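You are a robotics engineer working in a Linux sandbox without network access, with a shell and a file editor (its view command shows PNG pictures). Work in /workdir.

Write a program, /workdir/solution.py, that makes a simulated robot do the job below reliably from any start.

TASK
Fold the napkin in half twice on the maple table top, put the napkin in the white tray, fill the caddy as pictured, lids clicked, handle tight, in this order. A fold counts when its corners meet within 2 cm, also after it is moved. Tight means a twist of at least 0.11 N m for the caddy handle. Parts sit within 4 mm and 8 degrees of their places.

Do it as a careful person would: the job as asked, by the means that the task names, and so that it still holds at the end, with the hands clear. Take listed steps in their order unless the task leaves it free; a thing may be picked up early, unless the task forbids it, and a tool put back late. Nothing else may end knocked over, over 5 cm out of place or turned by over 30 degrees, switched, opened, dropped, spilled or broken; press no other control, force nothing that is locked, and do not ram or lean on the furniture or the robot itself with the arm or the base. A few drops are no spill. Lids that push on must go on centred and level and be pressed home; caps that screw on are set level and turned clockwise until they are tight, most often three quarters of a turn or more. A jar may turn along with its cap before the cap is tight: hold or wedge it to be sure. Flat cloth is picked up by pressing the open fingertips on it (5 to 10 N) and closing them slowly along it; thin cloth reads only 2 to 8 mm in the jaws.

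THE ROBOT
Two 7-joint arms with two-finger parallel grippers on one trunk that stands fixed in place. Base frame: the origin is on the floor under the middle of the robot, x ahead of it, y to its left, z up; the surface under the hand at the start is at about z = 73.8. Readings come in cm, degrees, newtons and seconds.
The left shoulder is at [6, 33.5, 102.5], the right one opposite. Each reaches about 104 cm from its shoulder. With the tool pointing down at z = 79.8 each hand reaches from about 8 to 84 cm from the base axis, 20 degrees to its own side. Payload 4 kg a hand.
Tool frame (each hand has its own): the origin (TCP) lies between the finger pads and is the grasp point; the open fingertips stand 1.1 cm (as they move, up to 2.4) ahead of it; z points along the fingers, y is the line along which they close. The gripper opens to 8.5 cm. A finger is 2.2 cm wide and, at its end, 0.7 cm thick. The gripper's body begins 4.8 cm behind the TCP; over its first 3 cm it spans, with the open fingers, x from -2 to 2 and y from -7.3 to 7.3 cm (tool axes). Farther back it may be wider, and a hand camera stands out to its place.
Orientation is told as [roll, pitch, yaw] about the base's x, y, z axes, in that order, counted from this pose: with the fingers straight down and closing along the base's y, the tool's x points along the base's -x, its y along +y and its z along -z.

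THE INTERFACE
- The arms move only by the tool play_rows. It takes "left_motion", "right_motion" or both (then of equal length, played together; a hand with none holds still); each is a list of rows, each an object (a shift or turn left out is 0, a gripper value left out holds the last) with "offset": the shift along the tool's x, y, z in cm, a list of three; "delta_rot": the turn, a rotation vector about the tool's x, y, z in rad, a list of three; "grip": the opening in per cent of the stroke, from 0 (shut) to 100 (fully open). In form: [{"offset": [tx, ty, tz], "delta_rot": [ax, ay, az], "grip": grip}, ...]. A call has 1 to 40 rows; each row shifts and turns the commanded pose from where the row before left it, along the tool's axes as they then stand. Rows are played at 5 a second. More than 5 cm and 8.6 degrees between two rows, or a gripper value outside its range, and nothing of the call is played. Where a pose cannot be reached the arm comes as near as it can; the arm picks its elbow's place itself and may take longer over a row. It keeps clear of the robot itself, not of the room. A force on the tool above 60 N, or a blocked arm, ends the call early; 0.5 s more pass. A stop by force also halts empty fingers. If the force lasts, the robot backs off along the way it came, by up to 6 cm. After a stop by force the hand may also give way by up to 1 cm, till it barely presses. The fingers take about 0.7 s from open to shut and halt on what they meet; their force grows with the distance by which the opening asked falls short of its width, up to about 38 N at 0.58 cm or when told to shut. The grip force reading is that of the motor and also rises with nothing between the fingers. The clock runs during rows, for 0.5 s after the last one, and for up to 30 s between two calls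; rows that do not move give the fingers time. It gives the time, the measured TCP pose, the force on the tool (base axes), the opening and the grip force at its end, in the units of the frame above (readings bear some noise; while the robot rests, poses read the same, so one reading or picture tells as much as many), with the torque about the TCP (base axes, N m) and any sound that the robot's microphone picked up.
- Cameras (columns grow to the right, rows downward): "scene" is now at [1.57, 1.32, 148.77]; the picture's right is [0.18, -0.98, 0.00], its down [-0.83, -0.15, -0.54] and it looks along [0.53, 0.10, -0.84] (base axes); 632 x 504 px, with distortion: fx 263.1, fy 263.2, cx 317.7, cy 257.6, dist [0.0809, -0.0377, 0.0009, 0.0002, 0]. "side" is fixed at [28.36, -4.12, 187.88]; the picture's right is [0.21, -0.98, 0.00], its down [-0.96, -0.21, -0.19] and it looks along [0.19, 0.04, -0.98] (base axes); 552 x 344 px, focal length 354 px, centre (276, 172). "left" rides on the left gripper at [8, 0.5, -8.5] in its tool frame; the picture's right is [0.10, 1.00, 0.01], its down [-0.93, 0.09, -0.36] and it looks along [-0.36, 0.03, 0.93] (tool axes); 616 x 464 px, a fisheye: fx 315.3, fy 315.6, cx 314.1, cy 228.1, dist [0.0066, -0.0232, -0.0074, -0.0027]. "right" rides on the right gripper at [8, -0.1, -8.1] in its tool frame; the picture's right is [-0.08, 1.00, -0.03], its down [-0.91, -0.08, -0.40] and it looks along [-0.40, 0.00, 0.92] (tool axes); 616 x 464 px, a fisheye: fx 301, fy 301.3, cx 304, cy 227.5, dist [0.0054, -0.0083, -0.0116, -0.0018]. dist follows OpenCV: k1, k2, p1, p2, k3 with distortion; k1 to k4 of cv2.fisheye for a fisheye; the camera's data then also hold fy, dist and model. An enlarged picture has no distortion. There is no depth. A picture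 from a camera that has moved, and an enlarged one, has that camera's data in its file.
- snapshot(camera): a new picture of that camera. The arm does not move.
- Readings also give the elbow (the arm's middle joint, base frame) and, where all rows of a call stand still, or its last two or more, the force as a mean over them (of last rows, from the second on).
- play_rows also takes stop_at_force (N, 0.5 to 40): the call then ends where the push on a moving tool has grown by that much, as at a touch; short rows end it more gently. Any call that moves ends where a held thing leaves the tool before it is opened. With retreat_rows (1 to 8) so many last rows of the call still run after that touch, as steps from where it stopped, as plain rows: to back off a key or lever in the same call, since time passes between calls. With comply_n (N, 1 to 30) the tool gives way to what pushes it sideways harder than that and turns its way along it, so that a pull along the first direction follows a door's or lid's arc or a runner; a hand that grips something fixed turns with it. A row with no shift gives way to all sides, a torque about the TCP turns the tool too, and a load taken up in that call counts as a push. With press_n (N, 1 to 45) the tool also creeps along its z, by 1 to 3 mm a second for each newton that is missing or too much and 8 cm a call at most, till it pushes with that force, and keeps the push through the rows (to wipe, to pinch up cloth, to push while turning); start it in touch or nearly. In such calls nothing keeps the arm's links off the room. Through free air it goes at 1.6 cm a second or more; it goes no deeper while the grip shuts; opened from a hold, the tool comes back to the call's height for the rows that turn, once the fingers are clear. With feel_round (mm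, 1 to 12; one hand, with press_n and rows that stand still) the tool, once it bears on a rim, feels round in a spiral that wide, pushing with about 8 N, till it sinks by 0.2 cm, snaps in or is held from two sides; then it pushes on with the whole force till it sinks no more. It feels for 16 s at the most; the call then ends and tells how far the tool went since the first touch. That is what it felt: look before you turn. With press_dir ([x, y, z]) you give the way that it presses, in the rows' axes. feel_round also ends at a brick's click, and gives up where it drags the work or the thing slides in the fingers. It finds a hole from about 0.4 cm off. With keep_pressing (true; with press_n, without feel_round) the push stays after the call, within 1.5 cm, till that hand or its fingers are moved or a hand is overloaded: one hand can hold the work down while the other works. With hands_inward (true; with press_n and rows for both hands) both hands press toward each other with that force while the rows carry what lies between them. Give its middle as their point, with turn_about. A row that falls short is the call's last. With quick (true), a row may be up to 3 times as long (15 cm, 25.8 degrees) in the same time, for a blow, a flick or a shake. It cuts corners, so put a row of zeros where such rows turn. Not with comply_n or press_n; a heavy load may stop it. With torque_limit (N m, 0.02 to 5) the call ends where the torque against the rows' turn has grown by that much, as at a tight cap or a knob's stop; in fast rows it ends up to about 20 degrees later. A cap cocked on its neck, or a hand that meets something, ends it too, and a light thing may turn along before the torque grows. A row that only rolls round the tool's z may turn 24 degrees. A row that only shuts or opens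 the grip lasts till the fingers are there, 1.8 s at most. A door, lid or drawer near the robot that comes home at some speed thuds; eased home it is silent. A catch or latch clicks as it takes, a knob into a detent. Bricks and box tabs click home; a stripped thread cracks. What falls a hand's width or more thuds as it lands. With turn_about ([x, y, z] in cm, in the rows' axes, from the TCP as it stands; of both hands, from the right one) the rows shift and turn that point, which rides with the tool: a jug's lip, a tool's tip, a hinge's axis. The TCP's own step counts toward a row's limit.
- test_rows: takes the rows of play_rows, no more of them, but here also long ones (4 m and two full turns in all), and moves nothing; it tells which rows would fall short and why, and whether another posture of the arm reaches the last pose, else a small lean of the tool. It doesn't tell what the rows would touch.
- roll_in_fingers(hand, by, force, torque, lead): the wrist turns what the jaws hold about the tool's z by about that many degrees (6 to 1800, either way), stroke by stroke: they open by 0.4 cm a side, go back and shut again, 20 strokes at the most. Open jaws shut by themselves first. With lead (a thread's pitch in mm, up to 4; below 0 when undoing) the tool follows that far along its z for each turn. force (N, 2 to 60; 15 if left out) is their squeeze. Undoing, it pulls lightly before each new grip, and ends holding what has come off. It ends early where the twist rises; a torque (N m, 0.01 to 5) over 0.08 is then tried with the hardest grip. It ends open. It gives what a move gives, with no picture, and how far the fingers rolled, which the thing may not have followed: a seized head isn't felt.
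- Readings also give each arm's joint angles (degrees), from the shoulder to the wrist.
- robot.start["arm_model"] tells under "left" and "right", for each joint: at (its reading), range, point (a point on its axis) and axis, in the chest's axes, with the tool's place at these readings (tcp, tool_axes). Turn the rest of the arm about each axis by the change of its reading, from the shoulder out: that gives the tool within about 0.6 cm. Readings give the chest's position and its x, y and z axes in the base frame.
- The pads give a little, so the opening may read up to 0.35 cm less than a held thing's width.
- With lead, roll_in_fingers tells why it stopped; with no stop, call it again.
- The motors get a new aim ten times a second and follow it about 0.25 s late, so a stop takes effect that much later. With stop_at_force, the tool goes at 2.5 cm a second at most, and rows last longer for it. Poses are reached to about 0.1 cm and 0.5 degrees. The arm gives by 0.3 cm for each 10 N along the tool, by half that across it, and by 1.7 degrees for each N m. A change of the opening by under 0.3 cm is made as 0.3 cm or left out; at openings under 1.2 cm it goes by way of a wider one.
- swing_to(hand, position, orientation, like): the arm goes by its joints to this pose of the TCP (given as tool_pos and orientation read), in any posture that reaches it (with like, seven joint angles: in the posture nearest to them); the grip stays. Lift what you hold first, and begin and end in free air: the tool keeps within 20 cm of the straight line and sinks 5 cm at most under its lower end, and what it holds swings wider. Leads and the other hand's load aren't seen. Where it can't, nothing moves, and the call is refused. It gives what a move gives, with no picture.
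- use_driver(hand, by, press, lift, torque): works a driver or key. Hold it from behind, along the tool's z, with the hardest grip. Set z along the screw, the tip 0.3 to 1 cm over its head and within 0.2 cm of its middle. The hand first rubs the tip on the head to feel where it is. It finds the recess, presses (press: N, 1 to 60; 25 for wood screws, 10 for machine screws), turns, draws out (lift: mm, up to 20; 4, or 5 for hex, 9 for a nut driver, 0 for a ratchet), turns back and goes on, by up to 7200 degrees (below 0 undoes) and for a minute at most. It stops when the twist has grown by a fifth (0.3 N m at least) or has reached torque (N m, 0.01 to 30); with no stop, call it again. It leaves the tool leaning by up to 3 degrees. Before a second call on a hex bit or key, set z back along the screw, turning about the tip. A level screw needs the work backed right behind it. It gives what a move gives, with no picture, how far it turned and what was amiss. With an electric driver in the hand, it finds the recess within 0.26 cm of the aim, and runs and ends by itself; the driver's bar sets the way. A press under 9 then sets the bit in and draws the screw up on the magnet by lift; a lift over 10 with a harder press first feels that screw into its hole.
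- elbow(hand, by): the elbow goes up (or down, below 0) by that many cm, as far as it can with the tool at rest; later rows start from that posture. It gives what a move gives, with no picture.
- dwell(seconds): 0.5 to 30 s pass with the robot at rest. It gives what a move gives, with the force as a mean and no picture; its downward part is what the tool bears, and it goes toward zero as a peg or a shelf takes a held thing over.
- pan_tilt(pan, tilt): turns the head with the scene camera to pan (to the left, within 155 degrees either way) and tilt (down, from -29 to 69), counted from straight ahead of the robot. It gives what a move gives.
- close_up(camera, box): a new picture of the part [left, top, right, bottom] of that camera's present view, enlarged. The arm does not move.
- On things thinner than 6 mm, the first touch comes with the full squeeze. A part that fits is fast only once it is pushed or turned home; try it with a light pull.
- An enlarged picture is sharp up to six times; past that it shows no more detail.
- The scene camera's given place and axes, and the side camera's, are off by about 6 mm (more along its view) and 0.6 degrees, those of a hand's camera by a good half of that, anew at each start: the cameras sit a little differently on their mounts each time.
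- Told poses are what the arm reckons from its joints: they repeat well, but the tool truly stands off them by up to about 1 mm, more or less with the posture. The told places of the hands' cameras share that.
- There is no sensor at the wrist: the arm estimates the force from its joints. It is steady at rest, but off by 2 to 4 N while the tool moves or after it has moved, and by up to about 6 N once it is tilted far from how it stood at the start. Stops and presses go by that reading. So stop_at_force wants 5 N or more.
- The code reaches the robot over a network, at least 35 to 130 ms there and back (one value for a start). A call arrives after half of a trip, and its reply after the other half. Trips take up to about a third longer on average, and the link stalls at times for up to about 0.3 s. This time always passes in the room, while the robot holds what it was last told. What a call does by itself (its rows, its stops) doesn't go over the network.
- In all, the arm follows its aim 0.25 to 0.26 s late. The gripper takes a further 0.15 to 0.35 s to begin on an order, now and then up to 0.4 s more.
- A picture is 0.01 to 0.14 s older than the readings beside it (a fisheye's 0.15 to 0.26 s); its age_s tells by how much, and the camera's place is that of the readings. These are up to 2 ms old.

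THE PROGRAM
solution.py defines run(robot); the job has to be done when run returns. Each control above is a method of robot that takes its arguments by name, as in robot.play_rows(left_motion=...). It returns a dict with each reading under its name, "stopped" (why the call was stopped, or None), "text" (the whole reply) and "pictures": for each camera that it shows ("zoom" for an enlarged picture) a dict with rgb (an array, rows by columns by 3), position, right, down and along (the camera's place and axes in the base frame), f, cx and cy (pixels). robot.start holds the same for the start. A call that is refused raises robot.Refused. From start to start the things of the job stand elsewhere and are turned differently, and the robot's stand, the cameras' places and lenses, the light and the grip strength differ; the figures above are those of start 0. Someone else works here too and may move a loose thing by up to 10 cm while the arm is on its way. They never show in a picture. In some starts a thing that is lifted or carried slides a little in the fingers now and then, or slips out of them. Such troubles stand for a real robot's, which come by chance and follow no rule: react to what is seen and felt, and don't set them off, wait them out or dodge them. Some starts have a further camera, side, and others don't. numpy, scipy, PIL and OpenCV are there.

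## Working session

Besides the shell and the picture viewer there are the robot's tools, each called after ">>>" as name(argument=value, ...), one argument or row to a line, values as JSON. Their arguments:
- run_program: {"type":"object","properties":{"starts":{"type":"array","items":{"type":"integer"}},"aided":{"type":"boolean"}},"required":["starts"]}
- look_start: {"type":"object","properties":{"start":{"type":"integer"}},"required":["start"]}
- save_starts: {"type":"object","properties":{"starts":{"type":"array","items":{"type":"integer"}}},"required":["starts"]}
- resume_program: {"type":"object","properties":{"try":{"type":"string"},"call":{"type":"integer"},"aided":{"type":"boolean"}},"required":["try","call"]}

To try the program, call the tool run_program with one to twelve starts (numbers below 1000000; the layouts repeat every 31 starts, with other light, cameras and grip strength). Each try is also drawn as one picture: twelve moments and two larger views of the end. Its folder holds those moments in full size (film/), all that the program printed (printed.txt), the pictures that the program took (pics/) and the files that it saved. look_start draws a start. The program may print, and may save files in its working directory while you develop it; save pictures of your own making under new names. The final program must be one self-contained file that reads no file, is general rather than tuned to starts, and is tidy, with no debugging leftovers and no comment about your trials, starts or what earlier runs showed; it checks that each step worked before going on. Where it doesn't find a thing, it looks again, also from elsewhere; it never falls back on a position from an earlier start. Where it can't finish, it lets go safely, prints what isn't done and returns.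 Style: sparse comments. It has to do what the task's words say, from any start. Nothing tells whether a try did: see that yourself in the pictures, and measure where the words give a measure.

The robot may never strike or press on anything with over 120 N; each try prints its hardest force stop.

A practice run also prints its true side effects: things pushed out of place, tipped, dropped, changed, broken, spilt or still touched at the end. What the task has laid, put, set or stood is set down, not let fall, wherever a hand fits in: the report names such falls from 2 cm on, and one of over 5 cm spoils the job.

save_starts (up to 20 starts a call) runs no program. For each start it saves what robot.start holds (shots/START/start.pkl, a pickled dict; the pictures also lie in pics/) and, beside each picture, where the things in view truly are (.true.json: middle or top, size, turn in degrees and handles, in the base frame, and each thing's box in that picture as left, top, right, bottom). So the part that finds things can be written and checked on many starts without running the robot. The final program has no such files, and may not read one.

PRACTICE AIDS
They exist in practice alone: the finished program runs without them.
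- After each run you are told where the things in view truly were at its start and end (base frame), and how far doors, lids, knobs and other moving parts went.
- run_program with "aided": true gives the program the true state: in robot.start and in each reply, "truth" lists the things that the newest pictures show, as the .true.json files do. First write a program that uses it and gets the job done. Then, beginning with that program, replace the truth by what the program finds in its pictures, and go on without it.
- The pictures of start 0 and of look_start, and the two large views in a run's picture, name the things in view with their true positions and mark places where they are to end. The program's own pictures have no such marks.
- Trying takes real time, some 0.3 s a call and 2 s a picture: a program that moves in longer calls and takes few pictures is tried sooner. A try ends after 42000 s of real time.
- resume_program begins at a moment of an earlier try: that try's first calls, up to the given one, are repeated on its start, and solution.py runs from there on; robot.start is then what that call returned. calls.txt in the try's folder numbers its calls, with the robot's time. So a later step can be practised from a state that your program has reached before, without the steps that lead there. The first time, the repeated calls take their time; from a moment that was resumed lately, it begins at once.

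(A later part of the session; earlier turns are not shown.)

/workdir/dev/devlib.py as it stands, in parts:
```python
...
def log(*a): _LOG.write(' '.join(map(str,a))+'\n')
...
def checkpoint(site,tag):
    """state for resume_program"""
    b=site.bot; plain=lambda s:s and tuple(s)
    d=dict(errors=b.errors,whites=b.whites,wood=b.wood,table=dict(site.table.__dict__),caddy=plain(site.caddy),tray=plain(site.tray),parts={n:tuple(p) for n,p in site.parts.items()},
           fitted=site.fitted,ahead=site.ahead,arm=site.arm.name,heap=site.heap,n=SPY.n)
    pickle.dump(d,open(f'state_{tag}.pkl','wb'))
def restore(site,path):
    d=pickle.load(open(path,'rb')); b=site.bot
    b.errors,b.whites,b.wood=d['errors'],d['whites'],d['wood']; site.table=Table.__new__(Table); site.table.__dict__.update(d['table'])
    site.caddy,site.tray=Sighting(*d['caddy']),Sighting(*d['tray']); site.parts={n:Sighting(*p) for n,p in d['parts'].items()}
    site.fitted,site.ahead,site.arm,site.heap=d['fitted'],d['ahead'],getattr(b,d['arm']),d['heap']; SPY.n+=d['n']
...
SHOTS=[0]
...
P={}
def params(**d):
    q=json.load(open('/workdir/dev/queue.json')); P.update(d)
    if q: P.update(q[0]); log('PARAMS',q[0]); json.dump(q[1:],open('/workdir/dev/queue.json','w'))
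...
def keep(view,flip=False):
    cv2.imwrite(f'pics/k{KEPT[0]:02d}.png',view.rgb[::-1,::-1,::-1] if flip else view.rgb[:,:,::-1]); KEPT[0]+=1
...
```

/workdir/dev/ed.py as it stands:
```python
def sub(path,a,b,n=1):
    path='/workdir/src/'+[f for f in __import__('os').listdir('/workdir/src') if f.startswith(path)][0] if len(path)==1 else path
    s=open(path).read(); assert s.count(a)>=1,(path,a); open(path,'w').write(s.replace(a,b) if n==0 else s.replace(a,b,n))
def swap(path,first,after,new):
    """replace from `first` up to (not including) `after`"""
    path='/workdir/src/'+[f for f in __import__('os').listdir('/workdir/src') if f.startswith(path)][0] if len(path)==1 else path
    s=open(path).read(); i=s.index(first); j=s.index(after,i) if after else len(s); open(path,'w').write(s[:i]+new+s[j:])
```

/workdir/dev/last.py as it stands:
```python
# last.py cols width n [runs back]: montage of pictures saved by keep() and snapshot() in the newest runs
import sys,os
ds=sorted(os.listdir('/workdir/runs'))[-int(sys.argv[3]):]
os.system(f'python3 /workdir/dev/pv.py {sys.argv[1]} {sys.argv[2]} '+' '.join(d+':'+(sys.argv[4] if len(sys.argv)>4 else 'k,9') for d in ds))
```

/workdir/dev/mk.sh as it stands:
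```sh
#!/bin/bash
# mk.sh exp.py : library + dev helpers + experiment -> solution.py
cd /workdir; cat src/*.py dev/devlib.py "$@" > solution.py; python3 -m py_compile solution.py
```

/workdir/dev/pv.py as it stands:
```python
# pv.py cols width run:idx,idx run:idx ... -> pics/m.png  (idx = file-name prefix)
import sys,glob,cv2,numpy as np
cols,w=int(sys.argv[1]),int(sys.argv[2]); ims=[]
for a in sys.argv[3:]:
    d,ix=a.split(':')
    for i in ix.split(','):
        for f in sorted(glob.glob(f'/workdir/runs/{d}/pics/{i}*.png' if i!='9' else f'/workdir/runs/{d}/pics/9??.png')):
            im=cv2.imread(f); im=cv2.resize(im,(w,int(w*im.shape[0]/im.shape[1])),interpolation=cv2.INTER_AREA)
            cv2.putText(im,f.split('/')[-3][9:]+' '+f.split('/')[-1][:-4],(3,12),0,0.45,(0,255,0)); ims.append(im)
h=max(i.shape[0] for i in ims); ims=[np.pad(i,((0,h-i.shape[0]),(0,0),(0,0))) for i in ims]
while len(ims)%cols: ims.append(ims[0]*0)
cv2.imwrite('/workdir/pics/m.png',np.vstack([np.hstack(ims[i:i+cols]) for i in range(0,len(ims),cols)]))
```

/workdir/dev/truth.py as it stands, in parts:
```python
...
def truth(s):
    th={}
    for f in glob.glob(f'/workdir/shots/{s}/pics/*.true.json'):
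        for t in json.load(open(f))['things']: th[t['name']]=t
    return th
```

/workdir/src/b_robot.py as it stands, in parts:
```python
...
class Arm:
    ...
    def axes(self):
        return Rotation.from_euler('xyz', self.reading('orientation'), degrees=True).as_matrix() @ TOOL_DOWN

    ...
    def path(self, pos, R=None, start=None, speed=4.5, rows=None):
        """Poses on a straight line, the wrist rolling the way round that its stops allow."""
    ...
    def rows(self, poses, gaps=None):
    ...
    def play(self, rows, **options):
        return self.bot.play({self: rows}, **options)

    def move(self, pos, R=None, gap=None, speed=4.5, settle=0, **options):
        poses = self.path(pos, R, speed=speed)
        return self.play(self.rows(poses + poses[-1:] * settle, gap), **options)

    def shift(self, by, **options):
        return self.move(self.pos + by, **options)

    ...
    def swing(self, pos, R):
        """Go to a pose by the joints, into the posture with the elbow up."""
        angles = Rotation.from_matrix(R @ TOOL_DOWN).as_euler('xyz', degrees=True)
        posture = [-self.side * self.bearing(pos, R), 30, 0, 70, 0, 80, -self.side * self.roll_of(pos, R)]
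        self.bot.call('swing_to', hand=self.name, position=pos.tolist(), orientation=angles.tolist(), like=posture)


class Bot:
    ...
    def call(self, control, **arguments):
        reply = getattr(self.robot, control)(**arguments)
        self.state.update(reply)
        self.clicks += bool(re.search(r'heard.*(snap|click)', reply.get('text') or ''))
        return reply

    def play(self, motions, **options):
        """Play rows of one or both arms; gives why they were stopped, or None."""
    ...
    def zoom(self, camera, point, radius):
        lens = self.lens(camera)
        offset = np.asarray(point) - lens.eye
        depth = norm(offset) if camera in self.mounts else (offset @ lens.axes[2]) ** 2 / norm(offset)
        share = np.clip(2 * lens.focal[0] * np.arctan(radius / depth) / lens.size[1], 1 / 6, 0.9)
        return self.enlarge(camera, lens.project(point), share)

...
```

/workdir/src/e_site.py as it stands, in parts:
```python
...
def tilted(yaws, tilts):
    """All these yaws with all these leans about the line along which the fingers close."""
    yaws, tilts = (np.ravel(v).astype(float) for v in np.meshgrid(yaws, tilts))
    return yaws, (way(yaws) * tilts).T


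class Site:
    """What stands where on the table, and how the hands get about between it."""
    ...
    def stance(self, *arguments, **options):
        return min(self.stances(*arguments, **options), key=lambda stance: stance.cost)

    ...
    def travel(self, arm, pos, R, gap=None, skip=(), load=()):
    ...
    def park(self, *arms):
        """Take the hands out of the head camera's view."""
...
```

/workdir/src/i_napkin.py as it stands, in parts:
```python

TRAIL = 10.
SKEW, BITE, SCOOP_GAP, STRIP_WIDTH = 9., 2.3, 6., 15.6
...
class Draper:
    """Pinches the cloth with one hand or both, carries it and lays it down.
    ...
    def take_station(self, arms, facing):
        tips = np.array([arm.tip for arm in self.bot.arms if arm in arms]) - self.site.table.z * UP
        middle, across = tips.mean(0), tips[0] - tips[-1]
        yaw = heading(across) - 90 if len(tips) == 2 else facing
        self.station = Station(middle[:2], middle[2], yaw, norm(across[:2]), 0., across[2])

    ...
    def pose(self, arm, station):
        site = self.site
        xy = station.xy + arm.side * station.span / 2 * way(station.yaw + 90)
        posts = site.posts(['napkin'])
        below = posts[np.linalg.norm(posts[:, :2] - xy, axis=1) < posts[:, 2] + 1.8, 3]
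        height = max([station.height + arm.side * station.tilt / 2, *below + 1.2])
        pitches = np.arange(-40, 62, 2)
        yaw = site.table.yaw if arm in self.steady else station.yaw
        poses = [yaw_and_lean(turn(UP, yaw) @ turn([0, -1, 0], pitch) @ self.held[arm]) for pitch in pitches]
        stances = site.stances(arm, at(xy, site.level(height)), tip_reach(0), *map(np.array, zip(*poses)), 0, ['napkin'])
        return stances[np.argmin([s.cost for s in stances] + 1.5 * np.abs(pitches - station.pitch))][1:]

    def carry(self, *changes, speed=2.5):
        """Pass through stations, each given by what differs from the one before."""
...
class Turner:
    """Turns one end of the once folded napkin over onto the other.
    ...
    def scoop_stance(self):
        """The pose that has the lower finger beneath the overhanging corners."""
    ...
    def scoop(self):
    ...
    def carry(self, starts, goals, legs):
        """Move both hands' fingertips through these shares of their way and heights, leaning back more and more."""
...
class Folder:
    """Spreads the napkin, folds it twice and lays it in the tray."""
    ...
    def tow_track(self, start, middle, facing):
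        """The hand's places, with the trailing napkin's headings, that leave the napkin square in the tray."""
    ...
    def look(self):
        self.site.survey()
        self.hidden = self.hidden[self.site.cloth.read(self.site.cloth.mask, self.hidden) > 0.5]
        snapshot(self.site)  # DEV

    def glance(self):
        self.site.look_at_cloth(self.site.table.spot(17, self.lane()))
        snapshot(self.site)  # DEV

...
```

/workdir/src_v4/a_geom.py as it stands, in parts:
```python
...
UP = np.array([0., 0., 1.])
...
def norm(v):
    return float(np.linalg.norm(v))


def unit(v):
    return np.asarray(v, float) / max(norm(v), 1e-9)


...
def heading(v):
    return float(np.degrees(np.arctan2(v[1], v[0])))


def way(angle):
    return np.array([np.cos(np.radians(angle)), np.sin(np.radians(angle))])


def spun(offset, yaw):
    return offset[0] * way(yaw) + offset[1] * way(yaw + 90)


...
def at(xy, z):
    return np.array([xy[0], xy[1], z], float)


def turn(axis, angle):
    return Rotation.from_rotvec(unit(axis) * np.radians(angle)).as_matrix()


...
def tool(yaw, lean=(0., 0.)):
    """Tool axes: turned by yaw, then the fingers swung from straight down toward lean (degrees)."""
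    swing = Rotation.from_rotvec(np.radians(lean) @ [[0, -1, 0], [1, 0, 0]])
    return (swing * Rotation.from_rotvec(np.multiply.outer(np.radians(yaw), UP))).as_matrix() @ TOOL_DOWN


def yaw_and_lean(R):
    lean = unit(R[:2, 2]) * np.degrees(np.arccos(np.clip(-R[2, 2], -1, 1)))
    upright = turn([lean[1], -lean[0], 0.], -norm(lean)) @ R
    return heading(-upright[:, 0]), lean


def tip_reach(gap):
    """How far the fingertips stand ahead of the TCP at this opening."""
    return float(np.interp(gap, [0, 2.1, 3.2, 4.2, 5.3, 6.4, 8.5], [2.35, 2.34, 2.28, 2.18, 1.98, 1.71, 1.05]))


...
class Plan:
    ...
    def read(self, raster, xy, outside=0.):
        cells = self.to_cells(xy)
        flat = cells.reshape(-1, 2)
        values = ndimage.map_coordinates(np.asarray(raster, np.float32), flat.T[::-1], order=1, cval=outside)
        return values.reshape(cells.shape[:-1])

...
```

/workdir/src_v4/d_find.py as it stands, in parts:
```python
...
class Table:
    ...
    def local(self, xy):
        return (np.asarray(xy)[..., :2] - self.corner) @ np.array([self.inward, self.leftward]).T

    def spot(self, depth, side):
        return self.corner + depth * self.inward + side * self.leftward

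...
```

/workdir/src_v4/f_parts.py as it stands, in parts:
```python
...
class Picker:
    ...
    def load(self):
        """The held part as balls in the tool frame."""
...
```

View /workdir/pics/m.png

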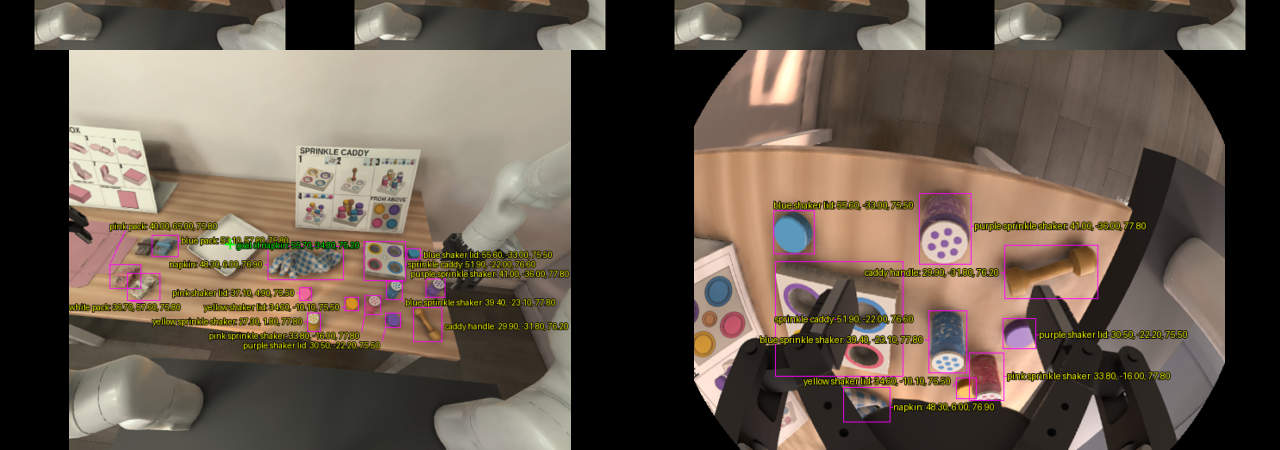

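```bash
cd /workdir && cat src/a_geom.py | sed -n 1,95p
```

```text
"""Fold the napkin twice, lay it in the tray, then assemble the sprinkle caddy."""
import collections
import contextlib
import copy
import functools
import itertools
import re

import cv2
import numpy as np
from scipy import ndimage, optimize
from scipy.spatial.transform import Rotation

UP = np.array([0., 0., 1.])
TOOL_DOWN = np.diag([-1., 1., -1.])


class Trouble(Exception):
    """A step did not work out."""


def norm(v):
    return float(np.linalg.norm(v))


def unit(v):
    return np.asarray(v, float) / max(norm(v), 1e-9)


def wrap(angle, period=360.):
    return (angle + period / 2) % period - period / 2


def heading(v):
    return float(np.degrees(np.arctan2(v[1], v[0])))


def way(angle):
    return np.array([np.cos(np.radians(angle)), np.sin(np.radians(angle))])


def spun(offset, yaw):
    return offset[0] * way(yaw) + offset[1] * way(yaw + 90)


def perp(v):
    return np.array([-v[1], v[0]])


def at(xy, z):
    return np.array([xy[0], xy[1], z], float)


def turn(axis, angle):
    return Rotation.from_rotvec(unit(axis) * np.radians(angle)).as_matrix()


def rotvec(R):
    return Rotation.from_matrix(R).as_rotvec()


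def angle_between(Ra, Rb):
    return float(np.degrees(norm(rotvec(Ra.T @ Rb))))


def tool(yaw, lean=(0., 0.)):
    """Tool axes: turned by yaw, then the fingers swung from straight down toward lean (degrees)."""
    swing = Rotation.from_rotvec(np.radians(lean) @ [[0, -1, 0], [1, 0, 0]])
    return (swing * Rotation.from_rotvec(np.multiply.outer(np.radians(yaw), UP))).as_matrix() @ TOOL_DOWN


def yaw_and_lean(R):
    lean = unit(R[:2, 2]) * np.degrees(np.arccos(np.clip(-R[2, 2], -1, 1)))
    upright = turn([lean[1], -lean[0], 0.], -norm(lean)) @ R
    return heading(-upright[:, 0]), lean


def tip_reach(gap):
    """How far the fingertips stand ahead of the TCP at this opening."""
    return float(np.interp(gap, [0, 2.1, 3.2, 4.2, 5.3, 6.4, 8.5], [2.35, 2.34, 2.28, 2.18, 1.98, 1.71, 1.05]))


class View:
    """A picture with its camera model."""

    def __init__(self, picture):
        self.rgb = np.ascontiguousarray(picture['rgb'])
        self.eye = np.array(picture['position'], float)
        u, _, vt = np.linalg.svd(np.array([picture['right'], picture['down'], picture['along']], float))
        self.axes = u @ vt
        self.focal = np.array([picture['f'], picture.get('fy', picture['f'])], float)
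        self.centre = np.array([picture['cx'], picture['cy']], float) - 0.5
        self.model = picture.get('model')
        self.dist = picture.get('dist')
        self.size = np.array(self.rgb.shape[1::-1])
```

```bash
cd /workdir && cat > dev/t4.py <<'EOF'
def rel(site,tag,yaw):
    site.bot.look('scene'); c=np.array(SPY.truth['napkin']['own_corners'])
    log(tag,'c0',site.table.local(c[0]).round(1),'rel',((c[1:,:2]-c[0,:2])@way(yaw+np.array([0,90]))).round(1).tolist(),'z',(c[:,2]-site.table.z).round(1),'spread',np.linalg.norm(c[:,None]-c,axis=2).max().round(2),'g',site.bot.left.gap,'call',SPY.n)
@guarded
def run(bot):
    params(force=5,b=2.3,dt=8)
    site=Site(bot); restore(site,'/workdir/runs/067_start25/state_20.pkl'); tb=site.table; L,R=bot.arms; SHOTS[0]=30; SPY.n=188+1
    D=Draper(site); F=Folder.__new__(Folder); F.site=site; F.draper=D
    middle,corner,yaw=pickle.load(open('/workdir/dev/sq.pkl','rb')); rel(site,'before',yaw)
    _,pos,A=site.stance(L,at(middle+spun((0.5,P['b']),yaw),tb.z),tip_reach(6),*tilted([yaw+90,yaw-90],[0]),6,['napkin'])
    site.travel(L,pos+5*UP,A,6); L.move(pos+0.8*UP,A,speed=1)
    L.play([{}]*3+L.rows(L.path(L.pos+at(-3*tb.inward+P['dt']*tb.leftward,0),speed=0.8))+[{}],press_n=P['force'])
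    L.shift(6*UP,speed=1.5); rel(site,'slid',yaw); site.park(); F.glance()
    middle=middle-3*tb.inward+P['dt']*tb.leftward
    K=corner-3*tb.inward+P['dt']*tb.leftward-16*way(yaw); log('K',tb.local(K))
    T=Turner(D,L,K,yaw-90); cost,pos,A=T.scoop_stance(); log(cost,yaw_and_lean(A)); pos=pos+1.2*UP
    pre=pos-at(7*unit(A[:2,2]),0)
    L.swing(pre+9*UP+at(4*tb.inward,0),A)
    L.move(pre+9*UP,A,SCOOP_GAP); L.move(pre,A,speed=2)
    L.move(pos,A,speed=1,stop_at_force=10); keep(bot.zoom('scene',L.tip,7))
    L.move(pos+at(-0.3*tb.inward,2.6),A,speed=0.7); keep(bot.zoom('scene',L.tip,7))
    gaps=np.linspace(SCOOP_GAP,0,9)
    poses=[(L.pos-A@[0,(SCOOP_GAP-gap)/2,tip_reach(gap)-tip_reach(SCOOP_GAP)],A) for gap in gaps]
    L.play(L.rows(poses,[*gaps[1:],0])+[{'grip':0}]); rel(site,'shut',yaw); keep(bot.zoom('scene',L.tip,7))
    L.shift(at(0.5*tb.inward,3),speed=1); rel(site,'up',yaw); keep(bot.zoom('scene',L.tip,12)); checkpoint(site,'up')
EOF
dev/mk.sh dev/t4.py; echo '[]' > dev/queue.json
```

```text
(no output)
```

>>> resume_program(
  try="067_start25",
  call=188,
  aided=true,
)

```text
start 25: the program ran to its end; ended at 359 s after 25 calls; force stops 0; side effects: ws napkin is still touched; picture: runs/074_start25/film.png
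truly, at the start (base frame, cm): napkin middle [69.4, 0.8, 76.4], its own corners [[61.2, 11.2, 76.5], [64.7, 2.5, 74.4], [81.5, -6.9, 74.4], [66.6, 1.4, 74.6]], 24% lying open; maple table top top [74.7, 38.1, 74.3], turned -88.0 degrees; tray top [57.7, 28.6, 74.7], turned -103.0 degrees; sprinkle caddy middle [69.8, -22.6, 76.1], turned -88.0 degrees; pink sprinkle shaker middle [58.1, -33.7, 77.3], turned 103.0 degrees; blue sprinkle shaker middle [74.8, -35.1, 77.3], turned -36.0 degrees; yellow sprinkle shaker middle [56.5, -19.1, 77.3], turned 103.0 degrees; purple sprinkle shaker middle [63.5, -42.0, 77.3], turned -84.0 degrees; pink shaker lid middle [54.5, -39.3, 75.0], turned 60.0 degrees; blue shaker lid middle [49.3, -6.8, 75.0], turned 97.0 degrees; yellow shaker lid middle [46.8, -27.5, 75.0], turned 123.0 degrees; purple shaker lid middle [46.4, -13.9, 75.0], turned 161.0 degrees; caddy handle middle [88.5, -41.1, 75.7], turned -16.0 degrees; white tray middle [57.7, 28.6, 75.3], turned -103.0 degrees; white pack middle [56.5, 47.1, 75.3], turned -110.0 degrees
truly, at the end (base frame, cm): napkin middle [47.4, -3.8, 75.2], its own corners [[41.9, -12.7, 74.4], [40.5, -11.4, 75.2], [41.5, -12.9, 74.4], [41.8, -11.7, 74.5]], 26% lying open; maple table top top [74.7, 38.1, 74.3], turned -88.0 degrees; tray top [57.7, 28.6, 74.7], turned -103.0 degrees; sprinkle caddy middle [69.8, -22.6, 76.1], turned -88.0 degrees; pink sprinkle shaker middle [58.1, -33.7, 77.3], turned 103.0 degrees; blue sprinkle shaker middle [74.8, -35.1, 77.3], turned -36.0 degrees; yellow sprinkle shaker middle [50.1, -33.6, 77.3], turned 93.0 degrees; purple sprinkle shaker middle [63.5, -42.0, 77.3], turned -84.0 degrees; pink shaker lid middle [54.5, -39.3, 75.0], turned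 60.0 degrees; blue shaker lid middle [54.8, -26.4, 75.0], turned 127.0 degrees; yellow shaker lid middle [46.8, -27.5, 75.0], turned 123.0 degrees; purple shaker lid middle [67.2, -35.0, 75.0], turned 171.0 degrees; caddy handle middle [88.5, -41.1, 75.7], turned -16.0 degrees; white tray middle [57.7, 28.6, 75.3], turned -103.0 degrees
truly, parts that move: pink pretzel box left front ear turns from 90 (shut) to 0 (open) degrees: -0 at the start, -0 to -0 on the way, -0 at the end
```

```bash
cd /workdir && grep -v -E "snapshot|close_up" runs/$(ls runs | tail -1)/log.txt | cut -c1-170; python3 dev/last.py 3 500 1 9,k
```

```text
before c0 [ 3.  25.8] rel [[-0.8, 0.9], [-0.3, -0.1], [0.1, 0.9]] z [0.1 1.  0.1 0.3] spread 1.52 g 4.99 call 190
  #191 play_rows  r0.8 t314.5 L [50.04, 4.95, 90.98] [-0.7, 0.4, 101.0] F[-0.3, 2.3, 1.0] g6.01 j[175, -76, 76, 85, -103, -104, 175] 
  #192 play_rows  r0.6 t315.2 L [49.98, 5.12, 93.18] [-0.8, 0.7, 101.6] F[-1.6, 3.6, -0.5] g6.01 j[175, -74, 75, 84, -104, -105, 175] 
  #193 swing_to  r8.2 t327.2 L [51.0, -9.47, 108.26] [-0.1, 0.2, 101.6] F[0.3, 0.6, -0.4] g6.01 j[45, 49, 8, 25, -7, 106, 37] 
  #194 play_rows  r2.0 t329.8 L [51.11, -9.54, 81.2] [0.1, -0.1, 101.6] F[0.2, 1.3, -0.1] g6.01 j[46, 54, 6, 63, -5, 62, 38] 
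  #195 play_rows  r2.4 t331.4 L [51.07, -9.49, 76.91] [0.1, -0.1, 101.6] F[-1.7, 2.2, 1.2] g6.01 j[46, 58, 7, 65, -7, 58, 40] 
  #196 play_rows {'press_n': 5} r19.1 t335.0 L [47.88, -1.75, 76.41] [0.0, 0.1, 101.5] F[-0.5, 0.4, 4.6] g6.05 j[43, 50, 6, 85, -6, 45, 44] 
  #197 play_rows  r4.0 t336.3 L [47.74, -1.61, 82.1] [0.1, -0.1, 101.6] F[0.5, 1.6, -1.2] g6.01 j[43, 45, 6, 84, -5, 52, 43] 
slid c0 [ 0.3 33.4] rel [[-0.9, 1.0], [-0.4, -0.1], [0.0, 1.0]] z [0.1 1.  0.1 0.2] spread 1.63 g 6.01 call 198
  #199 play_rows  r2.4 t339.9 L [33.29, 54.77, 106.98] [0.3, 0.2, -141.4] F[0.8, 2.1, -0.1] g6.01 j[4, 6, 48, 98, -5, 78, 7] 
NAP 30 call 200 0.27 0.3,33.4,0.1 -0.8,34.2,1.0 -0.1,33.2,0.1 0.2,34.4,0.2 near [0.4 1.2 0.4 1. ] spread 1.6 box 17.0 16.8
K [-3.18 49.33]
40.411324875838474 (-168.40783405303955, array([ 11.05, -53.88]))
  #201 swing_to  r5.1 t347.6 L [42.57, 7.07, 84.63] [55.1, 0.0, -168.3] F[-0.1, 1.0, 0.7] g6.01 j[-38, 65, -61, 131, 20, -6, -27] 
  #202 play_rows  r0.6 t348.3 L [38.56, 6.87, 84.63] [55.1, 0.1, -168.2] F[-0.4, 0.8, 0.3] g6.01 j[-36, 62, -58, 138, 25, -14, -32] 
  #203 play_rows  r1.1 t349.9 L [38.53, 6.88, 75.58] [54.8, 0.0, -168.9] F[-2.2, 1.7, 0.8] g6.01 j[-32, 75, -46, 135, 30, -22, -24] 
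  #204 play_rows {'stop_at_force': 10} r2.2 t353.2 L [40.01, 0.05, 75.65] [54.7, 0.0, -168.4] F[-1.7, 1.3, -1.8] g6.01 j[-18, 74, -47, 131, 22, -28, -26] 
  #206 play_rows  r2.8 t354.7 L [39.69, 0.08, 78.27] [55.2, -0.1, -168.4] F[0.6, 0.7, 0.5] g6.01 j[-20, 71, -49, 133, 20, -27, -28] 
  #208 play_rows  r11.2 t357.3 L [39.2, 2.17, 76.04] [55.2, -0.1, -168.4] F[-0.8, 0.0, 0.2] g1.08 j[-23, 75, -46, 133, 24, -27, -25] 
shut c0 [ 0.1 33.6] rel [[-1.2, 1.4], [-0.4, -0.1], [-0.0, 0.9]] z [0.1 0.9 0.1 0.2] spread 1.95 g 1.08 call 209
  #211 play_rows  r6.1 t358.9 L [39.74, 2.21, 79.07] [55.2, 0.0, -168.4] F[-0.3, -1.6, 0.5] g1.08 j[-24, 70, -50, 134, 22, -24, -27] 
up c0 [-0.4 34.2] rel [[-1.1, 1.6], [-0.4, -0.1], [0.1, 1.0]] z [0.1 0.9 0.1 0.2] spread 2.07 g 1.08 call 212
```

View /workdir/pics/m.png

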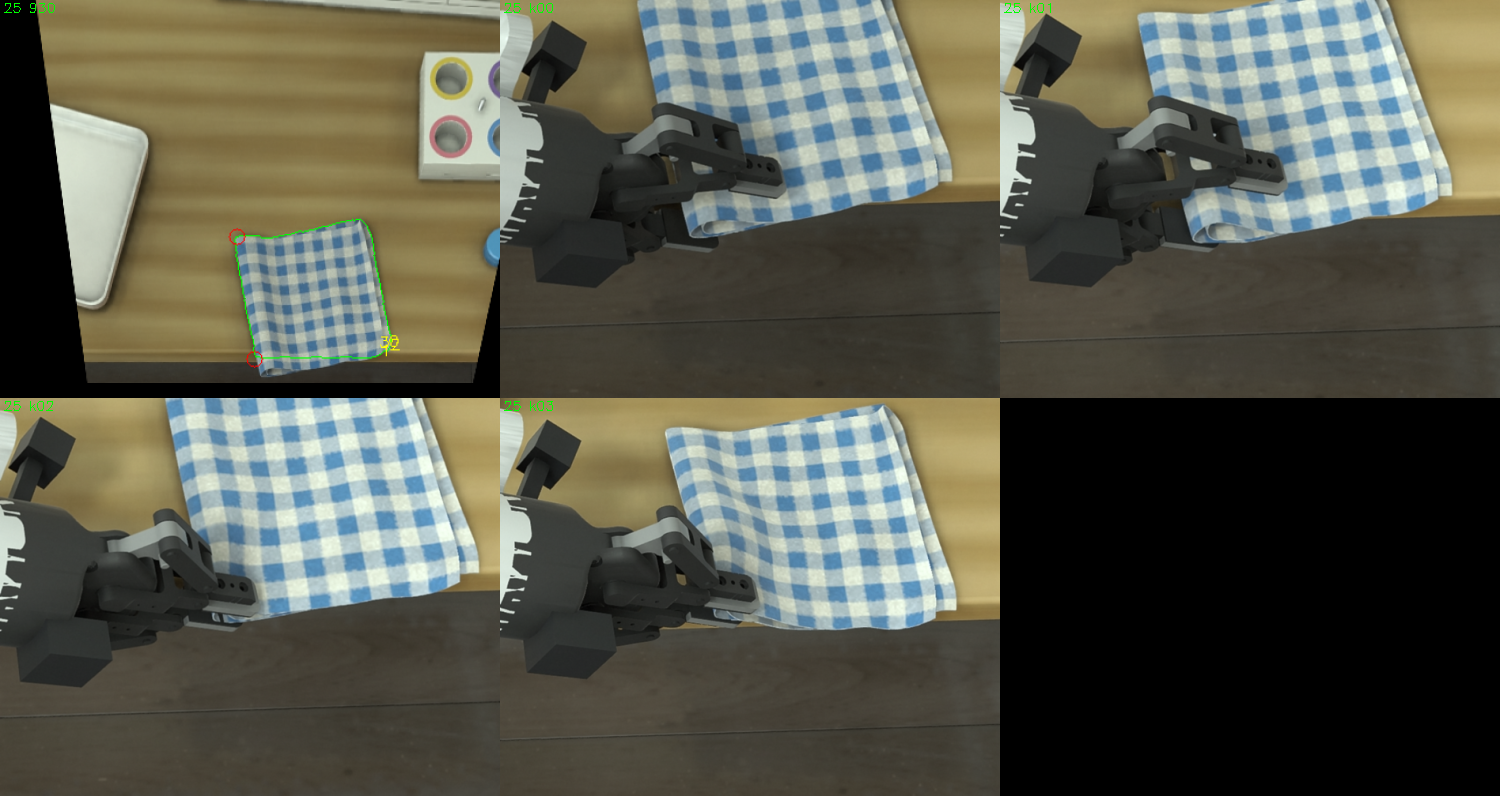

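```bash
cd /workdir
python3 - <<'EOF'
exec(open('dev/ed.py').read())
sub('i',"TRAIL = 10.","TRAIL = 13.")
sub('i',"np.arange(-40, 62, 2)","np.arange(-60, 62, 2)")
swap('dev/t4.py',"    _,pos,A=site.stance(L",None,'''    _,pos,A=site.stance(L,at(middle+spun((0,0.5),yaw),tb.z),tip_reach(6.4),*tilted([yaw+90],[0]),6.4,['napkin'])
    site.travel(L,pos+5*UP,A,6.4); L.move(pos+0.8*UP,A,speed=1)
    K=tb.spot(-3,52); yaw2=tb.yaw+9; goal=K+spun((8.2,-8.2),yaw2); spin=yaw2-yaw-90
    pose=lambda xy,a:(at(xy+spun(L.pos[:2]-middle,a),L.pos[2]),turn(UP,a)@L.axes)
    tr=L.path(*pose(tb.spot(11,41),spin/2),speed=0.8,rows=10); tr+=L.path(*pose(goal,spin),start=tr[-1],speed=0.8,rows=10)
    L.play([{}]*3+L.rows(tr)+[{}],press_n=P['force'])
    L.shift(6*UP,speed=1.5); rel(site,'slid',yaw+spin); site.park(); F.glance()
    T=Turner(D,L,K,yaw2-90); cost,pos,A=T.scoop_stance(); log(cost,yaw_and_lean(A))
    pre=pos-at(7*unit(A[:2,2]),0)
    site.travel(L,pre,A,SCOOP_GAP); bot.call('elbow',hand='left',by=25)
    T.scoop(); rel(site,'shut',yaw+spin); keep(bot.zoom('scene',L.tip,7))
    y0,lean=yaw_and_lean(L.axes); D.take_station([L],heading(-lean)); D.held={L:tool(y0-D.station.yaw)}; D.station=D.station._replace(pitch=-norm(lean))
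    track=F.tow_track(L.tip[:2],goal,D.station.yaw); log([(tb.local(xy).round().tolist(),round(y-tb.yaw)) for xy,y in track[::3]])
    D.carry(dict(height=3, pitch=-55), speed=1)
    D.carry(*(dict(xy=xy, yaw=y, height=5, pitch=-50) for xy, y in track[:11]), speed=1.5); keep(bot.zoom('scene',L.tip,18))
    D.carry(*(dict(xy=xy, yaw=y, height=5, pitch=-50) for xy, y in track[11:-2]), speed=1.5)
    D.carry(dict(xy=track[-1][0], yaw=track[-1][1], height=1.8, pitch=-45), speed=1); keep(bot.zoom('scene',at(site.tray.xy,tb.z),14))
    yaw3=yaw+spin+track[-1][1]-heading(-lean); rel(site,'in',yaw3)
    L.play([{'grip':15+12*L.gap}]); L.play(L.rows(L.path(L.pos-4*L.axes[:,2],rows=6),np.linspace(2,4,6))); D.held={}
    L.shift(8*UP); site.park(); rel(site,'end',yaw3); keep(bot.zoom('scene',at(site.tray.xy,tb.z),14))
    log('mid',tb.local(SPY.truth['napkin']['centre'])-tb.local(site.tray.xy))
''')
EOF
dev/mk.sh dev/t4.py
```

```text
(no output)
```

>>> resume_program(
  try="067_start25",
  call=188,
  aided=true,
)

```text
start 25: the program ran to its end; ended at 380 s after 33 calls; force stops 0; side effects: none; picture: runs/075_start25/film.png
truly, at the start (base frame, cm): napkin middle [69.4, 0.8, 76.4], its own corners [[61.2, 11.2, 76.5], [64.7, 2.5, 74.4], [81.5, -6.9, 74.4], [66.6, 1.4, 74.6]], 24% lying open; maple table top top [74.7, 38.1, 74.3], turned -88.0 degrees; tray top [57.7, 28.6, 74.7], turned -103.0 degrees; sprinkle caddy middle [69.8, -22.6, 76.1], turned -88.0 degrees; pink sprinkle shaker middle [58.1, -33.7, 77.3], turned 103.0 degrees; blue sprinkle shaker middle [74.8, -35.1, 77.3], turned -36.0 degrees; yellow sprinkle shaker middle [56.5, -19.1, 77.3], turned 103.0 degrees; purple sprinkle shaker middle [63.5, -42.0, 77.3],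 turned -84.0 degrees; pink shaker lid middle [54.5, -39.3, 75.0], turned 60.0 degrees; blue shaker lid middle [49.3, -6.8, 75.0], turned 97.0 degrees; yellow shaker lid middle [46.8, -27.5, 75.0], turned 123.0 degrees; purple shaker lid middle [46.4, -13.9, 75.0], turned 161.0 degrees; caddy handle middle [88.5, -41.1, 75.7], turned -16.0 degrees; white tray middle [57.7, 28.6, 75.3], turned -103.0 degrees; white pack middle [56.5, 47.1, 75.3], turned -110.0 degrees
truly, at the end (base frame, cm): napkin middle [58.9, 29.9, 75.2], its own corners [[59.7, 39.4, 77.4], [60.8, 38.8, 78.1], [59.8, 39.8, 78.0], [60.1, 38.9, 77.0]], 26% lying open; maple table top top [74.7, 38.1, 74.3], turned -88.0 degrees; tray top [57.7, 28.6, 74.7], turned -103.0 degrees; sprinkle caddy middle [69.8, -22.6, 76.1], turned -88.0 degrees; pink sprinkle shaker middle [58.1, -33.7, 77.3], turned 103.0 degrees; blue sprinkle shaker middle [74.8, -35.1, 77.3], turned -36.0 degrees; yellow sprinkle shaker middle [50.1, -33.6, 77.3], turned 93.0 degrees; purple sprinkle shaker middle [63.5, -42.0, 77.3], turned -84.0 degrees; pink shaker lid middle [54.5, -39.3, 75.0], turned 60.0 degrees; blue shaker lid middle [54.8, -26.4, 75.0], turned 127.0 degrees; yellow shaker lid middle [46.8, -27.5, 75.0], turned 123.0 degrees; purple shaker lid middle [67.2, -35.0, 75.0], turned 171.0 degrees; caddy handle middle [88.5, -41.1, 75.7], turned -16.0 degrees; pink pack middle [52.1, 58.1, 75.3], turned -86.0 degrees; white pack middle [56.5, 47.1, 75.3], turned -110.0 degrees; pink pretzel box left front ear middle [49.0, 71.9, 74.4], turned to -0.0 degrees (shut 90.0, open 0.0)
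truly, parts that move: pink pretzel box left front ear turns from 90 (shut) to 0 (open) degrees: -0 at the start, -0 to -0 on the way, -0 at the end
```

```bash
cd /workdir && grep -v -E "snapshot|close_up" runs/$(ls runs | tail -1)/log.txt | cut -c1-170 | tail -n +6; python3 dev/last.py 3 500 1 9,k
```

```text
  #195 play_rows  r1.7 t332.2 L [51.0, -11.35, 76.81] [-0.2, 0.2, 101.5] F[0.2, 2.0, -0.3] g6.4 j[48, 59, 7, 62, -7, 59, 38] 
  #196 play_rows {'press_n': 5} r18.4 t337.6 L [48.96, -1.57, 76.3] [-0.3, 0.2, 11.4] F[1.5, 0.0, 5.4] g6.49 j[29, 52, -17, 83, 18, 47, 117] 
  #197 play_rows  r2.1 t338.9 L [48.73, -1.45, 81.99] [0.2, 0.1, 11.4] F[-0.1, 1.6, 0.4] g6.4 j[28, 47, -19, 81, 17, 54, 117] 
slid c0 [-2.3 50.5] rel [[-1.0, 0.8], [-0.4, -0.1], [-0.0, 0.9]] z [-0.2  0.8 -0.2  0.1] spread 1.6 g 6.4 call 198
  #199 play_rows  r3.4 t344.8 L [33.6, 54.9, 106.79] [0.2, 0.0, -141.8] F[0.5, 1.1, -0.5] g6.4 j[-8, 6, 34, 97, -4, 78, 5] 
NAP 30 call 200 0.26 -2.3,50.5,-0.2 -1.7,51.6,0.8 -2.5,50.9,-0.2 -1.4,50.7,0.1 near [0.4 1.2 0.4 1. ] spread 1.6 box 17.1 17.0
43.82064342909804 (-168.6825921086282, array([ 10.79, -53.93]))
  #201 play_rows  r2.3 t348.8 L [38.47, 9.48, 74.47] [54.7, -0.4, -168.4] F[-1.0, 0.9, 0.3] g6.01 j[-2, 62, 1, 136, -110, 60, 110] 
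  #202 elbow {'by': 25} r0.5 t349.6 L [38.48, 9.48, 74.48] [54.8, -0.4, -168.4] F[-1.1, 0.9, 0.3] g6.01 j[-2, 62, 1, 136, -110, 60, 110] 
  #203 play_rows  r0.7 t350.8 L [38.69, 8.52, 74.46] [55.4, 0.1, -168.9] F[-1.2, 0.5, 0.6] g6.01 j[-1, 62, 0, 135, -111, 60, 110] 
  #204 play_rows {'stop_at_force': 10} r1.8 t353.8 L [39.78, 2.63, 74.33] [54.9, 0.1, -168.9] F[-2.1, 0.8, -1.0] g6.01 j[8, 62, -3, 132, -120, 58, 107] 
  #205 play_rows  r2.9 t355.5 L [39.67, 2.7, 78.0] [54.9, 0.2, -168.4] F[0.1, -0.1, -0.6] g6.01 j[7, 55, -5, 135, -119, 56, 103] 
  #206 play_rows  r8.5 t358.1 L [39.22, 4.62, 76.16] [55.6, 0.1, -168.9] F[1.4, -2.7, 6.9] g0.35 j[4, 59, -3, 135, -116, 58, 107] 
shut c0 [-2.1 50.8] rel [[-0.8, 0.9], [-0.5, -0.3], [0.1, 0.9]] z [1.2 2.  1.5 1.1] spread 1.46 g 0.35 call 207
[([-0.0, 51.0], 89), ([5.0, 56.0], 58), ([10.0, 61.0], 34), ([15.0, 65.0], 17), ([17.0, 70.0], 17), ([18.0, 75.0], 22), ([18.0, 80.0], 26), ([18.0, 85.0], 28)]
  #209 play_rows  r3.8 t359.4 L [39.28, 4.68, 78.37] [53.3, -0.1, -168.8] F[-0.8, -0.6, -0.4] g0.29 j[5, 53, -3, 136, -115, 54, 101] 
  #210 play_rows  r24.3 t365.1 L [59.21, 20.98, 81.27] [32.2, 0.3, 105.3] F[-0.7, 0.7, -1.5] g0.29 j[8, 70, 6, 38, -17, 103, 71] 
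  #212 play_rows  r18.1 t369.3 L [59.37, 36.26, 81.25] [34.0, -0.1, 118.7] F[-0.9, 0.4, -2.5] g0.29 j[-8, 70, 7, 38, -16, 105, 74] 
  #213 play_rows  r4.0 t370.7 L [59.55, 39.47, 79.5] [33.9, 0.1, 120.2] F[0.5, 1.1, -3.1] g0.29 j[-10, 73, 10, 35, -18, 105, 76] 
in c0 [19.  85.2] rel [[-0.5, 0.8], [-0.2, -0.5], [0.1, 0.8]] z [4.3 5.3 4.7 4.2] spread 1.41 g 0.29 call 215
  #216 play_rows  r3.7 t372.0 L [59.55, 39.45, 79.54] [33.9, 0.1, 120.2] F[0.5, 1.1, -2.8] g1.61 j[-10, 73, 10, 35, -18, 105, 76] 
  #217 play_rows  r4.1 t373.8 L [61.43, 40.55, 82.86] [33.6, 0.1, 120.2] F[-1.3, -0.4, -1.9] g4.05 j[-12, 76, 9, 21, -18, 115, 73] 
  #218 play_rows  r1.1 t375.6 L [61.33, 40.49, 85.82] [33.5, 0.0, 120.1] F[-0.3, 1.7, -1.3] g4.05 j[-15, 75, -14, 19, 1, 118, 68] 
  #219 play_rows  r2.4 t379.7 L [33.18, 54.82, 106.86] [0.2, 0.2, -141.1] F[0.0, 0.3, -0.6] g4.05 j[-29, 5, 11, 97, -1, 78, 2] 
end c0 [19.5 85.5] rel [[-0.6, 1.1], [-0.3, -0.3], [-0.1, 0.6]] z [3.1 3.8 3.7 2.7] spread 1.44 g 4.05 call 220
mid [1.58 1.19]
```

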